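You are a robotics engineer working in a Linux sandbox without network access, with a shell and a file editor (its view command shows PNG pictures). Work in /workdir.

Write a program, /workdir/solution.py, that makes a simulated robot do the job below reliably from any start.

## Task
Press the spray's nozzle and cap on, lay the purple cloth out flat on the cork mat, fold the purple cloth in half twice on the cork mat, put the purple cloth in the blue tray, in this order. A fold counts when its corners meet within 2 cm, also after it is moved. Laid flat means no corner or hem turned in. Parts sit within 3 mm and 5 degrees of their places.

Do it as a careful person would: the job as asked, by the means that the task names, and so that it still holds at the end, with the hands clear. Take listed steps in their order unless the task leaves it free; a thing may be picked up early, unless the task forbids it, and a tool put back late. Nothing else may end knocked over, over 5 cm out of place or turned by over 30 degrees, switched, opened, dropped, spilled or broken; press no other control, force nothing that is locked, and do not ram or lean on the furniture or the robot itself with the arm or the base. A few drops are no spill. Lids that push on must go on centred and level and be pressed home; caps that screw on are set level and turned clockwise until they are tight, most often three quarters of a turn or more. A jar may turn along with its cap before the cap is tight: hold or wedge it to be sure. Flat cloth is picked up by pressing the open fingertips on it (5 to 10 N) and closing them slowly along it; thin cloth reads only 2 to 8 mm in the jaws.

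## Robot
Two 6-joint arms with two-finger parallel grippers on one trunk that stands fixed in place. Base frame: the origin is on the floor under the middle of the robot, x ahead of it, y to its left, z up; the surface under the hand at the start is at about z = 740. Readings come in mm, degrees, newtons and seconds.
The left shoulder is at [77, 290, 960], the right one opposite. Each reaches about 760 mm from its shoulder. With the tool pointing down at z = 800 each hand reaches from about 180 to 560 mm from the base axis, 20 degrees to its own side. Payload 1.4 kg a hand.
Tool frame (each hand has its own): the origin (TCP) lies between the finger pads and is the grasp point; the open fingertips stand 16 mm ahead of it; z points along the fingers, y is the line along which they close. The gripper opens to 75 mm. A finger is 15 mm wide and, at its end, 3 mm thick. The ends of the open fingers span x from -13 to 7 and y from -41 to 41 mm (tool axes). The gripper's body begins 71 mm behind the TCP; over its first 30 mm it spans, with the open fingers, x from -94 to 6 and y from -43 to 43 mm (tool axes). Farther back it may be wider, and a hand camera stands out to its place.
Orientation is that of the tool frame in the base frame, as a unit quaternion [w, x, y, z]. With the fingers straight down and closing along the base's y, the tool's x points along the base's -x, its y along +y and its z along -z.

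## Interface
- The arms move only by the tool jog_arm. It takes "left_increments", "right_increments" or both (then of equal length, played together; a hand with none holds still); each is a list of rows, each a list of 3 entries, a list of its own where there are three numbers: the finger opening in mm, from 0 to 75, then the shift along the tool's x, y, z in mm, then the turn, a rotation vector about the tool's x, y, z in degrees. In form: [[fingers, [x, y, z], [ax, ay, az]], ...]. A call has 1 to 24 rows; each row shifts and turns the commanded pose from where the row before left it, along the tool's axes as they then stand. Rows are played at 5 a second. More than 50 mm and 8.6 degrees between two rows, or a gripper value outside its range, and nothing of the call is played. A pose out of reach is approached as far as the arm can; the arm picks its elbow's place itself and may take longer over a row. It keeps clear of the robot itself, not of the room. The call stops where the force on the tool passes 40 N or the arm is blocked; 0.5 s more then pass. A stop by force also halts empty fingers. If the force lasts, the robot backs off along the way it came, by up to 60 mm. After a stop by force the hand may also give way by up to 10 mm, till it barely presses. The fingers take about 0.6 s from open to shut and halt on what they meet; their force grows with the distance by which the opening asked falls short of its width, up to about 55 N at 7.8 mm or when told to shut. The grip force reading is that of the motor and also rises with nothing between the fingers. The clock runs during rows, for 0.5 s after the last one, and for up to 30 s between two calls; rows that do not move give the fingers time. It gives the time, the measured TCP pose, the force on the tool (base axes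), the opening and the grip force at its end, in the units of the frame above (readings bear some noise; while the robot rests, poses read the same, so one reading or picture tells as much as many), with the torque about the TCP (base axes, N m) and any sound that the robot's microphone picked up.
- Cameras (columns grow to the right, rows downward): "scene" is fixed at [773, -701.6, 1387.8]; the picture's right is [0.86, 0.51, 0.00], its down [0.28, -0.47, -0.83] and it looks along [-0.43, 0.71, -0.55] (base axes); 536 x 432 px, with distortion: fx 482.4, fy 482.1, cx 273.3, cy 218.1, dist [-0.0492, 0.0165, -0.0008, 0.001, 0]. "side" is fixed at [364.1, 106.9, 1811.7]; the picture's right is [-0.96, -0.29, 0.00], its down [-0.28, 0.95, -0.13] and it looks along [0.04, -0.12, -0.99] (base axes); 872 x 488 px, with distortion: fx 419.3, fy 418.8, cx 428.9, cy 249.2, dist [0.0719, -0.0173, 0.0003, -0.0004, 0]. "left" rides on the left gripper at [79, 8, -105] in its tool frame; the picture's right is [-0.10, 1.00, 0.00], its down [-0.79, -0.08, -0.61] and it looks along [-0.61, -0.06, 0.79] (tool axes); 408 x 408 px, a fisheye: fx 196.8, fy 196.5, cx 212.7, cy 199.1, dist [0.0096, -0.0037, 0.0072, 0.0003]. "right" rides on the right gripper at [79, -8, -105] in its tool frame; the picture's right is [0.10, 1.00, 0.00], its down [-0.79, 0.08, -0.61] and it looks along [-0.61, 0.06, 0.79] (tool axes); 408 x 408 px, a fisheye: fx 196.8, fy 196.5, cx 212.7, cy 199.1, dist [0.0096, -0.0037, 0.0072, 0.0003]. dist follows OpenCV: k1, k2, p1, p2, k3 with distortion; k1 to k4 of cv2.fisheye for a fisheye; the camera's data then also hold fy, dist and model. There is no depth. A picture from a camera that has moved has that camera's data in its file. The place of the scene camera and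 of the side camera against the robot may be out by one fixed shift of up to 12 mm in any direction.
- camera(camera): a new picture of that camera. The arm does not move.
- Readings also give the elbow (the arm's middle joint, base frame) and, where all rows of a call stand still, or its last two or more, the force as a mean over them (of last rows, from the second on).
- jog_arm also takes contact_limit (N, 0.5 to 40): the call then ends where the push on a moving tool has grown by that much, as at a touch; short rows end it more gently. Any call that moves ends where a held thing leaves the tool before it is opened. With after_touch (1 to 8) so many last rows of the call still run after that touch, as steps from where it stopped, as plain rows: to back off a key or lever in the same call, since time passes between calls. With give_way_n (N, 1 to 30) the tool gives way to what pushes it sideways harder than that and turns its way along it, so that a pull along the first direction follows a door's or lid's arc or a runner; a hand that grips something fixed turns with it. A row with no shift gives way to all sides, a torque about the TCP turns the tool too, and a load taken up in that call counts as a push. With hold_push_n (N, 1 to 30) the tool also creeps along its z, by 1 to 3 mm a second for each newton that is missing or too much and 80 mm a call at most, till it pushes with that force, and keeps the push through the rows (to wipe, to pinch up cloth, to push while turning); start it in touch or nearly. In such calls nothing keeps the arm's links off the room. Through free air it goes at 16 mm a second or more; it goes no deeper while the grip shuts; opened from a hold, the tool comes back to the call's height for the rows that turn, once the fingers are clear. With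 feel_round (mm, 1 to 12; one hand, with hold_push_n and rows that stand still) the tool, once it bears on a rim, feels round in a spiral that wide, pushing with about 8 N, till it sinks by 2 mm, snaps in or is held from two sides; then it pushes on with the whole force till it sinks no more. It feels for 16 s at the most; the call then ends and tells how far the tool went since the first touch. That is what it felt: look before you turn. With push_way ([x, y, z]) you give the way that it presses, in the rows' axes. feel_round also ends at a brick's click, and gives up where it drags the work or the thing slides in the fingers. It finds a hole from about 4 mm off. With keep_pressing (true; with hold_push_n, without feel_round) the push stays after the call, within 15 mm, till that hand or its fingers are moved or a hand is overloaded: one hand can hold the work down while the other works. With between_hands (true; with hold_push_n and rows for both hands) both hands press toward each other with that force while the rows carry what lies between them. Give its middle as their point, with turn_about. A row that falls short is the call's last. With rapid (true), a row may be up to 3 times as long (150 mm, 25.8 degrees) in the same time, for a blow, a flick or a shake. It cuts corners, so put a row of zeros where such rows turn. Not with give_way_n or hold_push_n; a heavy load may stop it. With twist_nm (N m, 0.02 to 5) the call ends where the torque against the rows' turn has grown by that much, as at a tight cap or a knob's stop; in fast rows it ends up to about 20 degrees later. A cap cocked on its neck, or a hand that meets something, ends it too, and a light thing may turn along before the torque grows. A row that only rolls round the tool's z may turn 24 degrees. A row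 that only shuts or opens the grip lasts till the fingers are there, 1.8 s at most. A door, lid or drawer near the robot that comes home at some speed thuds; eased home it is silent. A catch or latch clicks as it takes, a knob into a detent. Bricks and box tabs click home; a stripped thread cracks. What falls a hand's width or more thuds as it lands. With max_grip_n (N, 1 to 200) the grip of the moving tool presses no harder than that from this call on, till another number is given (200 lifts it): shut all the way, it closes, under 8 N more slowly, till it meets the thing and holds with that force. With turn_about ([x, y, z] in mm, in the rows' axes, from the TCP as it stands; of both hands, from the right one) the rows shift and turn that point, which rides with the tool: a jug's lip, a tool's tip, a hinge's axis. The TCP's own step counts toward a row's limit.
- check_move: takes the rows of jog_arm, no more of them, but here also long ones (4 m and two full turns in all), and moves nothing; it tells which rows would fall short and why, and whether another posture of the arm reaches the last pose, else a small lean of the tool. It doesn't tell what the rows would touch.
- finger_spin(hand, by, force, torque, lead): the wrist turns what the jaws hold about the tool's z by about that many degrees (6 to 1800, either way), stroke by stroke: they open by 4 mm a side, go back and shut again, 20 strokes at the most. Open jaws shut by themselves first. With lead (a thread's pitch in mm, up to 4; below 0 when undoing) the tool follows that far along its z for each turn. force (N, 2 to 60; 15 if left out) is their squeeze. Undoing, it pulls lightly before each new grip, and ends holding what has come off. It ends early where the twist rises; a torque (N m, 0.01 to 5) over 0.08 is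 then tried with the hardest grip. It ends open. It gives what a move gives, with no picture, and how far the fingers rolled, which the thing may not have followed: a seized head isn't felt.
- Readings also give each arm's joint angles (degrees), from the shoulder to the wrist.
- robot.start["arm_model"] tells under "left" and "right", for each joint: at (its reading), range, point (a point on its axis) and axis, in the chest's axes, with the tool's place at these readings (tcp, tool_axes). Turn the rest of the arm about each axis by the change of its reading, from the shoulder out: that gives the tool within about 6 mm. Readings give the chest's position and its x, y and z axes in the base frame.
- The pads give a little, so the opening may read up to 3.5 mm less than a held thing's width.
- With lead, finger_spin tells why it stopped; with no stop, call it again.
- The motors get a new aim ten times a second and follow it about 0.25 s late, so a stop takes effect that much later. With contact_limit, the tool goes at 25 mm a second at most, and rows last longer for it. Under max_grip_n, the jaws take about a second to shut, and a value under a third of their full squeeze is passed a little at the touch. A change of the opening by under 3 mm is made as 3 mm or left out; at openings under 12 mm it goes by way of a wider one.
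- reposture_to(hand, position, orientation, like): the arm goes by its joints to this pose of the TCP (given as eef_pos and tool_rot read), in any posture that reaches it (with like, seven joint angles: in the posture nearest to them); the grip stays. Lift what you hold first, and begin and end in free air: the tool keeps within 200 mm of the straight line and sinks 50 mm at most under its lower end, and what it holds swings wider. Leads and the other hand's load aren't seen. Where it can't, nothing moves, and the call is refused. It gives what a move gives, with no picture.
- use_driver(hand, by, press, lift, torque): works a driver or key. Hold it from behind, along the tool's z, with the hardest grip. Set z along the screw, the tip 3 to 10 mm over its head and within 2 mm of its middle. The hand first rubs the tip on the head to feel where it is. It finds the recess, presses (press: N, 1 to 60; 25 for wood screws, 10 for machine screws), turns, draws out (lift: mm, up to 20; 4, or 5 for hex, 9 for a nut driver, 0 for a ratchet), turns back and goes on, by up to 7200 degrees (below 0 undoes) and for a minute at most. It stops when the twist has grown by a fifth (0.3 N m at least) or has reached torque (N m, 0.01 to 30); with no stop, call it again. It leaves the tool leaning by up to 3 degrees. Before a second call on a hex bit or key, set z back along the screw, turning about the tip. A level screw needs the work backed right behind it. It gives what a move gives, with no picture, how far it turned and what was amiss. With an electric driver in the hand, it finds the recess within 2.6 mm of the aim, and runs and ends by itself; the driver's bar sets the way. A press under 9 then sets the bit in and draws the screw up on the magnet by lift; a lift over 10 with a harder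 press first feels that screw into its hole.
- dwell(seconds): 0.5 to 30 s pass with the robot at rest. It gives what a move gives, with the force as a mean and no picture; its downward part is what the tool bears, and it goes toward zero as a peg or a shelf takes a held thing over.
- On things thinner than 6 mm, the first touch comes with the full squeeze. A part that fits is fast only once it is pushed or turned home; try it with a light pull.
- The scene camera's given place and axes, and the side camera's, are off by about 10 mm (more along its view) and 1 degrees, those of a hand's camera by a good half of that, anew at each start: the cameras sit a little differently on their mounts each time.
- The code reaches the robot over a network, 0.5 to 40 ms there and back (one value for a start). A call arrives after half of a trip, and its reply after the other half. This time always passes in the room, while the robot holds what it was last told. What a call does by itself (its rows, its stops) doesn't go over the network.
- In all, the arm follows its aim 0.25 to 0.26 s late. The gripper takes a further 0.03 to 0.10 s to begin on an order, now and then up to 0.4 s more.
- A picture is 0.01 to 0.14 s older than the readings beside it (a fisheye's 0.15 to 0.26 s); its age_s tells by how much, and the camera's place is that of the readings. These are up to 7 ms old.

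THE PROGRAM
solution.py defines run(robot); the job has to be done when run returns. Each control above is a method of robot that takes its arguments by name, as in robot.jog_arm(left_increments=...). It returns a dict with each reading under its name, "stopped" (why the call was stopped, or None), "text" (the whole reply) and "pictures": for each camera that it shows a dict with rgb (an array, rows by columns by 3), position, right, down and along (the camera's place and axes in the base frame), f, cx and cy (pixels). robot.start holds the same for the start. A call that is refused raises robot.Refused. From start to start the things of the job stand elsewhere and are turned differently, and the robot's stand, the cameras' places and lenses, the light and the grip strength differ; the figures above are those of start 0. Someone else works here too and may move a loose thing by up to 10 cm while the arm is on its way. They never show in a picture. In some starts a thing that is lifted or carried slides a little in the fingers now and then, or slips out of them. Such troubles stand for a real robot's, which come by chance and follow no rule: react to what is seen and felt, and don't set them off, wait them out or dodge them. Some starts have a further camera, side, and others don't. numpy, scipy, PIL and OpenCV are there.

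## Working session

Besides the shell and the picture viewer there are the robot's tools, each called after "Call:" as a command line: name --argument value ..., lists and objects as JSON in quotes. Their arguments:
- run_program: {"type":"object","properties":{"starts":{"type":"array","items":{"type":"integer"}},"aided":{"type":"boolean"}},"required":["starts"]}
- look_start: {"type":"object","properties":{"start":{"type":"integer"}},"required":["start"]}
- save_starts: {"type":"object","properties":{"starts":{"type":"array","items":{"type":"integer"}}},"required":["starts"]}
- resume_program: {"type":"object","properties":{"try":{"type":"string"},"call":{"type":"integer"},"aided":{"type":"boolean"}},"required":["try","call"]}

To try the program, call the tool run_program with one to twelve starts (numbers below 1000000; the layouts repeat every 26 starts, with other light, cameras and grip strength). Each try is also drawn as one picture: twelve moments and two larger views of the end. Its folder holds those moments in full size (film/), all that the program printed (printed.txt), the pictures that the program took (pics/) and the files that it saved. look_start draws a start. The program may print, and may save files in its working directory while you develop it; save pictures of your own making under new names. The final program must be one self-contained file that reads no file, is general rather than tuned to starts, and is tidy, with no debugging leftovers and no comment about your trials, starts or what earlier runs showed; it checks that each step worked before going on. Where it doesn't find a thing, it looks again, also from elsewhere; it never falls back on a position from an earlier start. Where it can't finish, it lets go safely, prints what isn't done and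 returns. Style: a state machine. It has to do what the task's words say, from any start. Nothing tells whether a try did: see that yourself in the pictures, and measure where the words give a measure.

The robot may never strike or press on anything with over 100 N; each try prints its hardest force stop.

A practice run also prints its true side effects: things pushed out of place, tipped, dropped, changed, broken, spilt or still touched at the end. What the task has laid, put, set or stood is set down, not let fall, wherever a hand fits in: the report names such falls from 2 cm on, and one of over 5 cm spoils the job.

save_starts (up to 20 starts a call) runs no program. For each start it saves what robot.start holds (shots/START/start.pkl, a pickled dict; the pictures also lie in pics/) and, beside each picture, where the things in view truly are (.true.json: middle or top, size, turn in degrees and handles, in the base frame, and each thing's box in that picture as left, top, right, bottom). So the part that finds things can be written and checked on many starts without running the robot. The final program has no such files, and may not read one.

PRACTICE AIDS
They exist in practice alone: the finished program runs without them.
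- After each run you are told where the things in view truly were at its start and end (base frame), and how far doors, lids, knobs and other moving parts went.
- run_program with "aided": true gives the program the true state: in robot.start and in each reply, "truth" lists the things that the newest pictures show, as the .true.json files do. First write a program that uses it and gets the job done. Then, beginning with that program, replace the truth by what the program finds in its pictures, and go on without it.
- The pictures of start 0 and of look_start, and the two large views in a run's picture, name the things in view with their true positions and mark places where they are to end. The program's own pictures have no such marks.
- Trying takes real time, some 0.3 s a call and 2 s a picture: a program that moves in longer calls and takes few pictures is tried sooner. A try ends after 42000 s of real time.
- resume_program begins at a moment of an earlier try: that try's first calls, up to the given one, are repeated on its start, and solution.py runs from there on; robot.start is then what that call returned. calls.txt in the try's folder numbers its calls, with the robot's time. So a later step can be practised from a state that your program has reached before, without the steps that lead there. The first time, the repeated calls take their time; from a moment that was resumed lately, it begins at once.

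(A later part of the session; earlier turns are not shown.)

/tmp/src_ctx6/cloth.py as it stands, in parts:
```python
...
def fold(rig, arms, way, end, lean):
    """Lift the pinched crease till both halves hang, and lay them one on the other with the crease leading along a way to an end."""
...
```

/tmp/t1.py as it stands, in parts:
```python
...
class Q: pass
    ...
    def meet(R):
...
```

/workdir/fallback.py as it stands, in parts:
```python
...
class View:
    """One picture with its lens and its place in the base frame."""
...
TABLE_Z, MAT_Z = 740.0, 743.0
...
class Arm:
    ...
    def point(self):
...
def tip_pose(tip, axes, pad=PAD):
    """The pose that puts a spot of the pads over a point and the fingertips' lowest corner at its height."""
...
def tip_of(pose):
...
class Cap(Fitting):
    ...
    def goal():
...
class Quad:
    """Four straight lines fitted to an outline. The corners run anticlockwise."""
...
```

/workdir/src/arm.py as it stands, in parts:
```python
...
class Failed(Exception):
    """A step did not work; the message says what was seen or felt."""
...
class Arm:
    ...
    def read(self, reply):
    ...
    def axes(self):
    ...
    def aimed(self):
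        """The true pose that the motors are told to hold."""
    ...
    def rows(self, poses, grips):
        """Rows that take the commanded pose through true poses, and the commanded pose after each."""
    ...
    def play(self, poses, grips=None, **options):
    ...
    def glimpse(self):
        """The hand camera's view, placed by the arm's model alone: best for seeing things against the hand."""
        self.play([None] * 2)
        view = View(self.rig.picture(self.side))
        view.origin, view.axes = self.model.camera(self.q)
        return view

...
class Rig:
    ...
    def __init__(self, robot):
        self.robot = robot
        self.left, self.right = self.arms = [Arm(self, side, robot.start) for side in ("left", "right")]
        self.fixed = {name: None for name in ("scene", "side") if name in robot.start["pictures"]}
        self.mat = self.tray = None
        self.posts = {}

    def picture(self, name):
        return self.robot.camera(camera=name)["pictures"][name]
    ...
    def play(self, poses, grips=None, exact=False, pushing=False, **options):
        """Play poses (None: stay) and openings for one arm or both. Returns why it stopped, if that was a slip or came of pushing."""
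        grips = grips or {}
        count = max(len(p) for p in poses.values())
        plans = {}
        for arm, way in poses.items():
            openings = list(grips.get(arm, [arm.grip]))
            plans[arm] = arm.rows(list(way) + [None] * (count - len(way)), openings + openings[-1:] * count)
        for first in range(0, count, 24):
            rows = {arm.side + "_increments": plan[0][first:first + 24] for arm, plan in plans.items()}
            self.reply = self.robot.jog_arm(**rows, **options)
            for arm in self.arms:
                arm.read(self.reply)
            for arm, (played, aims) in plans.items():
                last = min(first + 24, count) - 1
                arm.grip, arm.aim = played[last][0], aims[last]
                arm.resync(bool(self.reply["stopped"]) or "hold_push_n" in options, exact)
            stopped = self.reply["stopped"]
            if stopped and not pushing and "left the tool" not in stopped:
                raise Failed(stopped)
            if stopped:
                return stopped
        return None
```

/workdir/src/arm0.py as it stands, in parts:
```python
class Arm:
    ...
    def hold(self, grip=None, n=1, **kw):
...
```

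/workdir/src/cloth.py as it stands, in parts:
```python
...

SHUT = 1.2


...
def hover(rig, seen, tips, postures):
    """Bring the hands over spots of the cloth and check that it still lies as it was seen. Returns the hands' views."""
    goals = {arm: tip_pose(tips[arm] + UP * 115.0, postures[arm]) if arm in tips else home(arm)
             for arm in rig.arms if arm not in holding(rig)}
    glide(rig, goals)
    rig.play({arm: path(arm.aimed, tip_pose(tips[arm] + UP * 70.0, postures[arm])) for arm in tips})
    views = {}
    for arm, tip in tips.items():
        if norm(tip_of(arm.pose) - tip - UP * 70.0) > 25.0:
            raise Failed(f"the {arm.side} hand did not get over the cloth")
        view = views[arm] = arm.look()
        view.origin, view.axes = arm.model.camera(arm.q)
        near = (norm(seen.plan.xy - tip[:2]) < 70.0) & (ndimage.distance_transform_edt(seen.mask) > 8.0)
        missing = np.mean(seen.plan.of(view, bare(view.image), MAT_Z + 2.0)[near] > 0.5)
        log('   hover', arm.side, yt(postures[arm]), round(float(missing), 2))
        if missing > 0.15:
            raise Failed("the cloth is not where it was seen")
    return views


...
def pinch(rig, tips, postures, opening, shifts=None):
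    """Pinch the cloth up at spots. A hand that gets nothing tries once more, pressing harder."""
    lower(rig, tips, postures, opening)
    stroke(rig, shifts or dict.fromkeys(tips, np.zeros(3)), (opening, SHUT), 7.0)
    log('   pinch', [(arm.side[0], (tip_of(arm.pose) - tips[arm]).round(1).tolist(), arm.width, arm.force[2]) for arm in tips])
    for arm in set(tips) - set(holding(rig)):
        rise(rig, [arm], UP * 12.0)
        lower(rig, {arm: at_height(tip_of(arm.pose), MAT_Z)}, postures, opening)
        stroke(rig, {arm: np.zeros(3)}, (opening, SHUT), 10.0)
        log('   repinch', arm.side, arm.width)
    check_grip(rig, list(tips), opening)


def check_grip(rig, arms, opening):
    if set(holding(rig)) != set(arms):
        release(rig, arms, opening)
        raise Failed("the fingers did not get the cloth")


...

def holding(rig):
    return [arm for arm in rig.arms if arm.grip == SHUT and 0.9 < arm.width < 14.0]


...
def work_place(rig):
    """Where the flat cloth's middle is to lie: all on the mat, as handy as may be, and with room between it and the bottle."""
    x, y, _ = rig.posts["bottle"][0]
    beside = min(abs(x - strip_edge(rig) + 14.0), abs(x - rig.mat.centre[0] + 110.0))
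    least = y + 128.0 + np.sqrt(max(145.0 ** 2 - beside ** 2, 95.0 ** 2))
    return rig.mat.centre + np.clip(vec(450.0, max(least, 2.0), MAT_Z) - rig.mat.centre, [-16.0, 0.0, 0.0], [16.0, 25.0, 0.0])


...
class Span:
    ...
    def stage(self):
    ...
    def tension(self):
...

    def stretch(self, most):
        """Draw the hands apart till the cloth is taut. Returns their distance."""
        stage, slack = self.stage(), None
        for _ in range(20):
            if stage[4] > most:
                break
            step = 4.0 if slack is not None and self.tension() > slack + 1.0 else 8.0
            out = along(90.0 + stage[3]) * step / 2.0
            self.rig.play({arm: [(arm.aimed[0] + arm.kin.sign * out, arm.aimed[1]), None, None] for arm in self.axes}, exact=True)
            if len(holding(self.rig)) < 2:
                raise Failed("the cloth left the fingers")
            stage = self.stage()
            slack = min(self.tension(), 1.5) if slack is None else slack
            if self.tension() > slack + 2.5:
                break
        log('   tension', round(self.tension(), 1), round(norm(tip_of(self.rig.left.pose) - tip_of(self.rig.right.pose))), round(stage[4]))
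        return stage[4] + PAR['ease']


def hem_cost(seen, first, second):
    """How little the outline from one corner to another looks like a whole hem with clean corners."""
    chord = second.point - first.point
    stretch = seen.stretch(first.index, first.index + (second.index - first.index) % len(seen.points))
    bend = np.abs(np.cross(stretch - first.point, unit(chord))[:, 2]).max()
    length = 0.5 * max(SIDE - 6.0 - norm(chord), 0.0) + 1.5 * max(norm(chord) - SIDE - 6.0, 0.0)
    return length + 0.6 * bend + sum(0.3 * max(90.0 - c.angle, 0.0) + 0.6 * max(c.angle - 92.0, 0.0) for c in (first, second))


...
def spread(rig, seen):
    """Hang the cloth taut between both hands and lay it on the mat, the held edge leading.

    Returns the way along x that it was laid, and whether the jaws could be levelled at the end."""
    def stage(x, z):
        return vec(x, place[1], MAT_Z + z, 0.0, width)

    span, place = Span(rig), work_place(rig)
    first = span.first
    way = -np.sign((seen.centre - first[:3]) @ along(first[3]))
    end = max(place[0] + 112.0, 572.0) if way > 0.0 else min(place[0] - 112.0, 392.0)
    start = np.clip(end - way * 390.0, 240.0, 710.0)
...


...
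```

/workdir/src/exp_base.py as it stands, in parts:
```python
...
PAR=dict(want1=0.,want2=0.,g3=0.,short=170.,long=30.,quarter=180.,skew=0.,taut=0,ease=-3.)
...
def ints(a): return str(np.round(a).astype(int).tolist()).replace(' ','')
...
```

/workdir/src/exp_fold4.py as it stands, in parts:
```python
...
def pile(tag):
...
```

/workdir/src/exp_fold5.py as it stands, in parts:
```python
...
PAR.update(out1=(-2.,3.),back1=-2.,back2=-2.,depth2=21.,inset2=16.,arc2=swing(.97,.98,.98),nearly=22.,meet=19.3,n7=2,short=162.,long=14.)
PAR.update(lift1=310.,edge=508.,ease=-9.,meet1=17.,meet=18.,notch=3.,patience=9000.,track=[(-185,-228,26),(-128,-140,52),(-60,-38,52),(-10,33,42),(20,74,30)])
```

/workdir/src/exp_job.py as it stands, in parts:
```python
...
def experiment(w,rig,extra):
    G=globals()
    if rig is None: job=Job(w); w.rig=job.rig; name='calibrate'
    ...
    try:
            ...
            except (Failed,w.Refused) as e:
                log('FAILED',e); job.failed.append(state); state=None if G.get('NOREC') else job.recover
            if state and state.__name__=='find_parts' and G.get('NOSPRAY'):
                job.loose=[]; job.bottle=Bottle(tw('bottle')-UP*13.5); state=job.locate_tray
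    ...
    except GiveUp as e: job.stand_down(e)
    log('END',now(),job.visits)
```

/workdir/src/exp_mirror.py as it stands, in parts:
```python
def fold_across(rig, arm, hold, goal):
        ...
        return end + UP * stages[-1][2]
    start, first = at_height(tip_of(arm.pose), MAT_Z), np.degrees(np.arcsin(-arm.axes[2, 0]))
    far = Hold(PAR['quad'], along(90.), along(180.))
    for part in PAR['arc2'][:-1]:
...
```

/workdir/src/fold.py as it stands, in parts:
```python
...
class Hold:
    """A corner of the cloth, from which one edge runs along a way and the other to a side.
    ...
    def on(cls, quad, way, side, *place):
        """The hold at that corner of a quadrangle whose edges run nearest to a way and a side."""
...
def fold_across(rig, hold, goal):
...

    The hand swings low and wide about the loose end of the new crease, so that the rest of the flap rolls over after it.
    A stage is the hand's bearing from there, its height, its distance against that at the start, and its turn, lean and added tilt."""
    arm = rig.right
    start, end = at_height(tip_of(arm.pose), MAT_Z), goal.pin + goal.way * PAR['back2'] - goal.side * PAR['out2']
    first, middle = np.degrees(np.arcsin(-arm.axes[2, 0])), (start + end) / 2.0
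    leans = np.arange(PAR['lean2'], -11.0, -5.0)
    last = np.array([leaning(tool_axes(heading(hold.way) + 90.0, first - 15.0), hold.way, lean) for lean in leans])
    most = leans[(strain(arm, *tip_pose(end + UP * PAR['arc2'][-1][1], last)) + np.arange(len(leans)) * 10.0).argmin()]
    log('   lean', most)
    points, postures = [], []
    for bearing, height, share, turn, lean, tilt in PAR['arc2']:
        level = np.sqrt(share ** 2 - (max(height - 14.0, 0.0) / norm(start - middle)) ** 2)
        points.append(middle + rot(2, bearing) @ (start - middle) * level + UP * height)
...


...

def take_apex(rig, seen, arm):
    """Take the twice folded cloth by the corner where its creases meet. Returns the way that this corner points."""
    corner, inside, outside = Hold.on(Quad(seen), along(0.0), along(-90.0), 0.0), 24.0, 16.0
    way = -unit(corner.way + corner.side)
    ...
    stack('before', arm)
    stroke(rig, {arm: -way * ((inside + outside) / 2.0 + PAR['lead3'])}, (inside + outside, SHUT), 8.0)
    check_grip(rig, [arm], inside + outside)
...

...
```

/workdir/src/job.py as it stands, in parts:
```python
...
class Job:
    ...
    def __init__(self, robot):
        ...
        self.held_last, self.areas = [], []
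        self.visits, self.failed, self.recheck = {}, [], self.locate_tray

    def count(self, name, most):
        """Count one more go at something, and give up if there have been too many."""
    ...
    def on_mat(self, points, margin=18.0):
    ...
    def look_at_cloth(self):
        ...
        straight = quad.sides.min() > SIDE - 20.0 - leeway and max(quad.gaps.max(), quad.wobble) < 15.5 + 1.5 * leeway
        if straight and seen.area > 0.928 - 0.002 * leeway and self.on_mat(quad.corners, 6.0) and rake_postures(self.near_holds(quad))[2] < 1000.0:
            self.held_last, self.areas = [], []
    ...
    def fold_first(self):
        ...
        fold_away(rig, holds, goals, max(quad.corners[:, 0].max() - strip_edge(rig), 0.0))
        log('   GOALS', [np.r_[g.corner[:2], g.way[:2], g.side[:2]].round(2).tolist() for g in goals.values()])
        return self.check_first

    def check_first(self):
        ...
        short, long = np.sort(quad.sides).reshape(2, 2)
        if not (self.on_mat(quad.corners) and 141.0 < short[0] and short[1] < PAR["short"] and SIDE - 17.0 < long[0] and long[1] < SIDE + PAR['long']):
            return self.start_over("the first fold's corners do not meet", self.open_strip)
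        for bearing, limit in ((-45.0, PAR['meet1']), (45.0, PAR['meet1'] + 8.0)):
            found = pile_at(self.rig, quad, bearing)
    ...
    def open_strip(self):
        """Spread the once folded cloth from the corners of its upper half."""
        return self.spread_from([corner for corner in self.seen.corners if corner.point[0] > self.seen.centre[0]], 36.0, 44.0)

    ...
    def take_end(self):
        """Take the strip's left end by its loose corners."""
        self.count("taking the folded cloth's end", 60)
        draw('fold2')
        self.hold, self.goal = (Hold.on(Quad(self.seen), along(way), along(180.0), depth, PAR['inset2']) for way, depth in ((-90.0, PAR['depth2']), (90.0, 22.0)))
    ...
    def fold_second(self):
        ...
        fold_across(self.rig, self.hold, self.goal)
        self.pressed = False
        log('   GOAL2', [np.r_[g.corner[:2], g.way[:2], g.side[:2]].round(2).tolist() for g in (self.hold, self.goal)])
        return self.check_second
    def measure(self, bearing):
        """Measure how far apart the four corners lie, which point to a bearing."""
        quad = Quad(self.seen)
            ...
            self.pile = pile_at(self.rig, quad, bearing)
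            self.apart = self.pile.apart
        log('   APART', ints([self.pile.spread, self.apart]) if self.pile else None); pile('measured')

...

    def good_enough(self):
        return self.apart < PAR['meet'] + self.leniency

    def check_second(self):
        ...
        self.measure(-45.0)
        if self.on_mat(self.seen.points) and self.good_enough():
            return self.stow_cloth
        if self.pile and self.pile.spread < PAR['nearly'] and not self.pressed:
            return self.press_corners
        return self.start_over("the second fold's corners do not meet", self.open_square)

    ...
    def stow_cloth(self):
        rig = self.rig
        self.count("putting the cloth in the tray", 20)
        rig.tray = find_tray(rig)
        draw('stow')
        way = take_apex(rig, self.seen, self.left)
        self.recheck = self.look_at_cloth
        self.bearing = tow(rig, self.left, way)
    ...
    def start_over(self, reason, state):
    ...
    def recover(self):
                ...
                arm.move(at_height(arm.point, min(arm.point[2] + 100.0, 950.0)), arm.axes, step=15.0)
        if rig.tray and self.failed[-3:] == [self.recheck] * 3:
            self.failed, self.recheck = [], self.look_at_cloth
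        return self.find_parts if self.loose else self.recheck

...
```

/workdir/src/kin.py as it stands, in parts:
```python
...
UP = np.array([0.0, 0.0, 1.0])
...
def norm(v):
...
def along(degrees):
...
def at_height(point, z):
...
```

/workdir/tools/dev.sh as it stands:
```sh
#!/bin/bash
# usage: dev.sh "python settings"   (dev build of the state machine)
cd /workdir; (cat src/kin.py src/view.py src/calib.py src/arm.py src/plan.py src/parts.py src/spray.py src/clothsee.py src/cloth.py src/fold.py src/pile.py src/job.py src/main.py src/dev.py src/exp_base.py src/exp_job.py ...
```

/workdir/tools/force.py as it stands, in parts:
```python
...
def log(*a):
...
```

```bash
cd /workdir && cp src/job.py src/job_ctx28.py && cp src/fold.py src/fold_ctx28.py && cp src/cloth.py src/cloth_ctx28.py && python3 - <<'EOF'
import re
def sub(f,a,b,n=1):
    s=open(f).read(); assert s.count(a)>=1,(f,a); assert n==0 or s.count(a)==n,(f,a,s.count(a)); open(f,'w').write(s.replace(a,b))
sub('src/exp_fold5.py','edge=508.','edge=430.')
J='src/job.py'; C='src/cloth.py'; F='src/fold.py'; A='src/arm.py'
# setbacks
sub(J,"self.visits, self.failed, self.recheck = {}, [], self.locate_tray","self.visits, self.setbacks, self.recheck = {}, 0, self.locate_tray")
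sub(J,"""        if rig.tray and self.failed[-3:] == [self.recheck] * 3:
            self.failed, self.recheck = [], self.look_at_cloth
""","""        if rig.tray and self.setbacks > 5:
            self.recheck = self.look_at_cloth
""")
sub('src/main.py',"                job.failed.append(state)\n","                job.setbacks += 1\n")
sub('src/exp_job.py',"job.failed.append(state);","job.setbacks+=1;")
sub(J,"""for g in goals.values()])
        return self.check_first""","""for g in goals.values()])
        self.setbacks = 0
        return self.check_first""")
sub(J,"""        if not (self.on_mat(quad.corners) and 141.0 < short[0]""","""        if self.setbacks > 2:
            return self.start_over("the once folded cloth's end could not be taken", self.open_strip)
        if not (self.on_mat(quad.corners) and 137.0 < short[0]""")
sub(J,"PAR['meet1'] + 8.0","PAR['meet1'] + 10.0")
sub(J,"        self.pressed = False\n        log('   GOAL2'","        self.setbacks, self.pressed = 0, False\n        log('   GOAL2'")
sub(J,"""        self.count("taking the folded cloth's end", 60)\n""","")
sub(J,"""        self.count("putting the cloth in the tray", 20)\n""","")
sub(J,"way = take_apex(rig, self.seen, self.left)\n        self.recheck = self.look_at_cloth","way = take_apex(rig, self.seen, self.left, min(self.setbacks, 3))\n        self.setbacks, self.recheck = 0, self.look_at_cloth")
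sub(F,'''def take_apex(rig, seen, arm):
    """Take the twice folded cloth by the corner where its creases meet. Returns the way that this corner points."""
    corner, inside, outside = Hold.on(Quad(seen), along(0.0), along(-90.0), 0.0), 24.0, 16.0''','''def take_apex(rig, seen, arm, misses):
    """Take the twice folded cloth by the corner where its creases meet, the more firmly after misses. Returns the way that it points."""
    corner, inside, outside = Hold.on(Quad(seen), along(0.0), along(-90.0), 0.0), 24.0 + 4.0 * misses, 16.0''')
sub(F,"(inside + outside, SHUT), 8.0)","(inside + outside, SHUT), 8.0 + 2.0 * misses)")
# holding
sub(C,'''def holding(rig):
    return [arm for arm in rig.arms if arm.grip == SHUT and 0.9 < arm.width < 14.0]''','''def holding(rig, least=0.25):
    """The hands with cloth in their jaws. It thins out as it is carried."""
    return [arm for arm in rig.arms if arm.grip == SHUT and least < arm.width < 14.0]''')
sub(C,"SHUT = 1.2\n","SHUT, FIRM = 1.2, 0.9\n")
sub(C,"for arm in set(tips) - set(holding(rig)):","for arm in set(tips) - set(holding(rig, FIRM)):")
sub(C,"    if set(holding(rig)) != set(arms):\n        release","    if set(holding(rig, FIRM)) != set(arms):\n        release")
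sub(F,"if arm not in holding(rig)}","if arm not in holding(rig, FIRM)}")
# stretch
s=open(C).read(); a=s.index("    def stretch(self, most):"); b=s.index("def hem_cost")
s=s[:a]+'''    def widen(self, by, rest):
        """Move the hands apart and wait for some rows."""
        out = along(90.0 + self.stage()[3]) * by / 2.0
        self.rig.play({arm: [(arm.aimed[0] + arm.kin.sign * out, arm.aimed[1])] + [None] * rest for arm in self.axes}, exact=True)
        if len(holding(self.rig)) < 2:
            raise Failed("the cloth left the fingers")

    def stretch(self, most):
        """Draw the hands apart till the cloth is taut, and ease off again. Returns their distance."""
        slack, pull = None, 0.0
        for _ in range(20):
            if self.stage()[4] > most or pull > 2.1:
                break
            self.widen(8.0 if pull > 1.0 else 12.0, 2)
            slack = min(self.tension(), 1.5) if slack is None else slack
            pull = self.tension() - slack
        log('   tension', round(self.tension(), 1), round(norm(tip_of(self.rig.left.pose) - tip_of(self.rig.right.pose))), round(self.stage()[4]))
        self.widen(PAR['ease'] - 3.0 * np.clip(pull - 2.6, -0.5, 3.0), 0)
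        return self.stage()[4]


'''+s[b:]
open(C,'w').write(s)
# glimpse
sub(A,'''        self.play([None] * 2)
        view = View(self.rig.picture(self.side))''','''        if not self.rig.at_rest:
            self.play([None] * 2)
            self.rig.at_rest = True
        view = View(self.rig.picture(self.side))''')
sub(A,"        self.posts = {}\n\n    def picture","        self.posts, self.at_rest = {}, False\n\n    def picture")
sub(A,"        grips = grips or {}\n","        grips, self.at_rest = grips or {}, False\n")
# flat acceptance
sub(J,"self.on_mat(quad.corners, 6.0)","self.on_mat(quad.corners, 10.0)")
sub(C,"[16.0, 25.0, 0.0]","[16.0, 20.0, 0.0]")
sub(C,"max(place[0] + 112.0, 572.0)","max(place[0] + 120.0, 566.0)")
# fold 2 target
sub(F,'''    start, end = at_height(tip_of(arm.pose), MAT_Z), goal.pin + goal.way * PAR['back2'] - goal.side * PAR['out2']
    first, middle = np.degrees(np.arcsin(-arm.axes[2, 0])), (start + end) / 2.0
''','''    start, first = at_height(tip_of(arm.pose), MAT_Z), np.degrees(np.arcsin(-arm.axes[2, 0]))
''')
sub(F,"*tip_pose(end + UP * PAR['arc2'][-1][1], last))","*tip_pose(goal.pin + UP * PAR['arc2'][-1][1], last))")
sub(F,'''    log('   lean', most)
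''','''    log('   lean', most)
    short = (leans[0] - most) / 4.0
    middle = (start + goal.pin + goal.way * short - goal.side * (3.5 + short / 2.0)) / 2.0
''')
sub(F,'''    A stage is the hand's bearing from there, its height, its distance against that at the start, and its turn, lean and added tilt."""''','''    A stage is the hand's bearing from there, its height, its distance against that at the start, and its turn, lean and added tilt.
    The less the hand can lean at the end, the farther the corners fall from it, so it stops short."""''')
# judging
sub(J,'''            self.apart = self.pile.apart
''','''            k = norm(quad.corners - self.pile.hold.corner).argmin()
            self.apart = max(self.pile.apart, quad.sides[k] - 140.5, quad.sides[k - 1] - 150.0)
''')
sub(J,'''        """Measure how far apart the four corners lie, which point to a bearing."""''','''        """Measure how far apart the four corners lie, which point to a bearing. Long edges tell of corners hidden under the top layer."""''')
sub(J,"ints([self.pile.spread, self.apart])","ints([self.pile.spread, self.pile.apart, self.apart])")
sub(J,'''    def good_enough(self):
        return self.apart < PAR['meet'] + self.leniency''','''    def good_enough(self, allowance=0.0):
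        return self.apart < PAR['meet'] + self.leniency + allowance''')
sub(J,'''        if self.on_mat(self.seen.points) and self.good_enough():
            return self.stow_cloth
        if self.pile and self.pile.spread < PAR['nearly'] and not self.pressed:
            return self.press_corners
''','''        if self.pile and self.pile.spread < PAR['nearly'] and self.pile.apart > PAR['meet'] and not self.pressed:
            return self.press_corners
        if self.on_mat(self.seen.points) and self.good_enough(PAR['allow']):
            return self.stow_cloth
''')
open('src/exp_fold5.py','a').write("PAR.update(allow=8.)\n")
EOF
grep -n "failed" src/*.py tools/*.py | grep -v "_ctx\|_old\|_slay\|_crease" | cut -c1-160; cat /tmp/t2.py | head -40; grep -n APART tools/*.py | cut -c1-200
```

```text
import sys
sys.argv=['x','1','check_second','quarter']
src=open('/workdir/tools/force.py').read(); exec(src[:src.index('for n in map')])
for n in (2,18,1):
    f,job=make(n,[[0,0]]*4); rig=job.rig; m=rig.mat.centre; print('=====',n,m)
    f.poly=rect(vec(strip_edge(rig)-74-m[0],work_place(rig)[1]-m[1]-73,0),73,73,0)
    job.rig.tray=Tray(m+[195,330,0],0.); job.seen=survey(rig); job.pressed=False
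    step(job.check_second); step(job.press_corners)
    f.poly=rect(vec(180,320,0),73,73,22); job.bearing=-112.; step(job.check_tray)
tools/h2.py:17:        if 'APART1' in l and len(w)>3: out+=' %s%s'%('r' if w[2][0]=='-' else 'l',w[3])
tools/h2.py:19:        if 'APART ' in l: a=w[2]
tools/hist.py:17:        if 'APART1' in l: out.append(l.split('APART1')[1].strip())
tools/hist.py:18:        elif 'APART' in l: est=l.split('APART')[1].strip()
```

```bash
cd /workdir && python3 - <<'EOF'
def sub(f,a,b,n=1):
    s=open(f).read(); assert s.count(a)==n,(f,a,s.count(a)); open(f,'w').write(s.replace(a,b))
sub('src/job.py',"if corner.point[0] > self.seen.centre[0]], 36.0, 44.0)","if corner.point[0] > self.seen.centre[0]], 36.0, 44.0, PAR['rakestrip'])")
open('src/exp_fold5.py','a').write("PAR.update(rakestrip=True)\n")
EOF
cat tools/force.py | head -70; sed -n 1,40p tools/h2.py
```

```text
# usage: force.py layout state flat|strip|stripx|quarter [PAR overrides]  : one state against the fake robot
exec(open('/workdir/tools/fake.py').read())
import sys
print=builtins.print
def log(*a):
    if str(a[0]).strip() not in('hover','QUAD','halves','tray'): print(*[np.round(x,1) if isinstance(x,float) else x for x in a])
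def rel(tag,arms,way,wish): print('   ',tag,int(angle_between(arms[0].axes,wish)),end='')
def show(*a): pass
def spy(t): pass
def mark(*a): pass
def rect(c,hx,hy,yaw=0): return (np.array([[hx,hy],[-hx,hy],[-hx,-hy],[hx,-hy]])@rot(2,yaw)[:2,:2].T+c[:2])
_held=held
def held(t,holds):
    _held(t,holds)
    if t=='pulled': f.poly=f.poly+[-(max(f.poly[:,0].max()+m[0]-strip_edge(rig),0)-12),0]
    if t=='lifted': pass
_rise=rise
def rise(rig,arms,by=UP*70.):
    _rise(rig,arms,by)
    if abs(by[2]-30.)<.1: f.poly=np.minimum(f.poly,[999,f.poly[:,1].max()-45])
if len(sys.argv)>4: PAR.update(eval(sys.argv[4]))
for n in map(int,sys.argv[1].split(',')):
    f,job=make(n,[[0,0]]*4); rig=job.rig; m=rig.mat.centre; print('=====',n,m)
    f.poly=dict(flat=rect(work_place(rig)-m,148,148,2),strip=rect(np.clip(vec(460.,-70.,743.)-m,[-8,10,0],[8,10,0]),148,73,-28),s52=rect(vec(452.,-27.,743.)-m,148,73,-28),stripy=rect(vec(strip_edge(rig)-74-m[0],work_place(rig)[1]-m[1],0),74,146,1),stripx=rect(vec(-25,0,0),148,73,-2),
      quarter=rect(vec(strip_edge(rig)-74-m[0],work_place(rig)[1]-m[1]-73,0),73,73,0))[sys.argv[3]]
    job.rig.tray=Tray(m+[195,330,0],0.); job.seen=survey(rig); job.held_last=[c.point for c in job.seen.corners if (c.point-job.seen.centre)[0]*int(os.environ.get('HELD',0))>0]; [step(getattr(job,n)) for n in sys.argv[2].split(',')]
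import re,glob,sys
import numpy as np
R=[]
for run in sys.argv[1:]:
  for d in sorted(glob.glob(f'runs/{run}_start*')):
    out=d.split('start')[1]+':'; n=0; e=''
    for l in open(d+'/dev.txt'):
        w=l.split()
        if 'STATE' in l:
            if w[2] in('spread_cloth','fetch_cloth','open_strip','open_square'): n+=1
            if w[2]=='fold_first': out+=f'\n    {n:2d}sp {w[0]:7s}{float(w[3]):5.0f}s'; n=0
            if w[2]=='press_corners': out+=' P'
            if w[2]=='stow_cloth': out+=' TOW'
        if 'DRAW fold' in l: e=' '.join(str(v) for v in eval(l.split(None,3)[3]).values()); out+=' '+e
        if 'QUAD fold1' in l: s=sorted(map(float,re.search(r'sides \[([^\]]*)',l)[1].split())); out+=' S%d,%d,%d,%d'%tuple(s)
        if 'MISS1' in l: m=[eval(x) for x in re.findall(r"'(\[[^']*)'",l)]; out+=' '+str(m).replace(' ','')[1:-1]; R.append((e,*m[0],*m[1]))
        if 'APART1' in l and len(w)>3: out+=' %s%s'%('r' if w[2][0]=='-' else 'l',w[3])
        if '  lean ' in l: out+=' ^%d'%float(w[2])
        if 'APART ' in l: a=w[2]
        if 'PILE measured' in l: out+=f" {w[6]}{w[7]}{w[8]} {w[-1]}>{a}" if 'DAB' in l else ' x'
        if 'FAILED' in l: out+=' !'+'_'.join(w[2:])[:34]
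        if 'DONE' in l: out+=' DONE'
    print(out+f' |{n}sp')
for e in sorted({r[0] for r in R}):
    v=np.array([r[1:] for r in R if r[0]==e]); print(e,len(v),'median',np.median(v,0),'mad',(1.48*np.median(np.abs(v-np.median(v,0)),0)).round(1),'sd',v.std(0).round(1),'both<=13',np.mean(np.maximum(np.hypot(*v[:,:2].T),np.hypot(*v[:,3:5].T))<=13).round(2))
```

```bash
cd /workdir && tools/dev.sh "LOOP=1;TMAX=1500;M1=99;M2=99;PAR.update(meet=20.,meet1=20.)" && (time tools/py tools/force.py 0,1 open_strip stripy 2>&1 | cut -c1-200 | tail -24) && tools/py tools/force.py 2,1 take_end,fold_second stripy 2>&1 | cut -c1-200 | tail -22
```

```text
===== 0 [438. -20. 743.]
   corner [-2,0] 
   corner [-2,0] 
   rake [('l', 21.0, (2, 12), '[0,-1,0]', 2.5, 0), ('r', 21.0, (2, 12), '[0,1,0]', 2.5, 0)]
    taken (2, 12, -1) (2, 12, 1) 72
   tension 0.0 331 331
   laid 1.0 0.9 247.5 324.0 [((1, 12), (1, 12, -1), (0, 15)), ((1, 12), (1, 12, 1), (0, 15))] 13
>> open_strip -> look_at_cloth cpu 4.3
===== 1 [538. -70. 743.]
   corner [-2,0] 
   corner [-2,-1] 
   rake [('l', 21.0, (3, 12), '[0,-1,0]', 2.5, 0), ('r', 21.0, (3, 0), '[1,0,0]', 2.5, 0)]
    taken (3, 12, -1) (3, 0, 1) 74
   tension 0.0 331 331
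   laid 1.0 1.0 247.3 323.8 [((2, 12), (3, 32, -2), (0, 35)), ((2, 0), (2, 30, 0), (0, 30))] 59
>> open_strip -> look_at_cloth cpu 4.5
   lean 40.0
    arc (-8, 11, 40) 0
    down (-8, 11, 40)
    laid (0, 14, 7)
   GOAL2 [[423.89, 145.9, 0.02, -1.0, -1.0, -0.02], [430.23, -143.98, -0.02, 1.0, -1.0, -0.02]]
>> fold_second -> check_second cpu 0.2
===== 1 [538. -70. 743.]
   corner [-1,2] 
   FAKE out of reach right [481.9  88.5 875.4] -2.2
   corner [0,1] 
   rake [('r', 21.0, (0, 30), '[8,-5,-6]', 2.5, 0)]
    taken (2, 29, -2) 196
    far (2, 29, -2)
   under 0.0 1.0
    lifted (2, 29, -2) 107
>> take_end -> fold_second cpu 0.5
   lean 0.0
    arc (0, 14, 0) 0
    down (0, 14, 0)
    laid (0, 14, 0)
   GOAL2 [[503.02, 95.67, 0.02, -1.0, -1.0, -0.02], [507.08, -194.73, -0.02, 1.0, -1.0, -0.02]]
>> fold_second -> check_second cpu 0.2
real	0m10.500s
user	0m8.559s
sys	0m2.126s
```

```bash
cd /workdir && tools/py /tmp/t2.py 2>&1 | cut -c1-200 | tail -14; tools/py tools/force.py 3 stow_cloth quarter 2>&1 | cut -c1-200 | tail -6
```

```text
   inside [111.   99.8] [[-59,-101],[73,-47],[20,80],[-112,28]] -112
   closeup None -136 89 159
   APART [3,8,8]
>> check_tray -> finish cpu 1.0
===== 1 [538. -70. 743.]
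   closeup None -41 89 159
   APART [3,8,8]
>> check_second -> stow_cloth cpu 1.0
    press (44, 18, 0) 417
>> press_corners -> check_second cpu 0.1
   inside [112.   99.8] [[-60,-101],[71,-48],[20,81],[-112,28]] -112
   closeup None 170 72 208
   APART [1,7,7]
>> check_tray -> finish cpu 1.1
   turns [124,104,86,69,56,55,56,56,56,56,56,55,55] [34,14,-4,-21,-34,-35,-34,-34,-34,-26,-17,-8,0]
    tow (-34, 12, 0) 0
    tow (-34, 22, 3) 0
    tow (-43, 34, 23) 0
    free (-43, 34, 23) 
>> stow_cloth -> check_tray cpu 2.8
```

```bash
cd /workdir && sed -i "s/    log('END',now(),job.visits)/    log('END',now(),job.visits,'wall',round(__import__('time').monotonic()-wall0))/; s/^    G=globals()$/    G=globals(); wall0=__import__('time').monotonic()/" src/exp_job.py && tools/dev.sh "LOOP=1;TMAX=1500;M1=99;M2=99;PAR.update(meet=20.,meet1=20.)" && grep -c wall0 solution.py
```

```text
2
```

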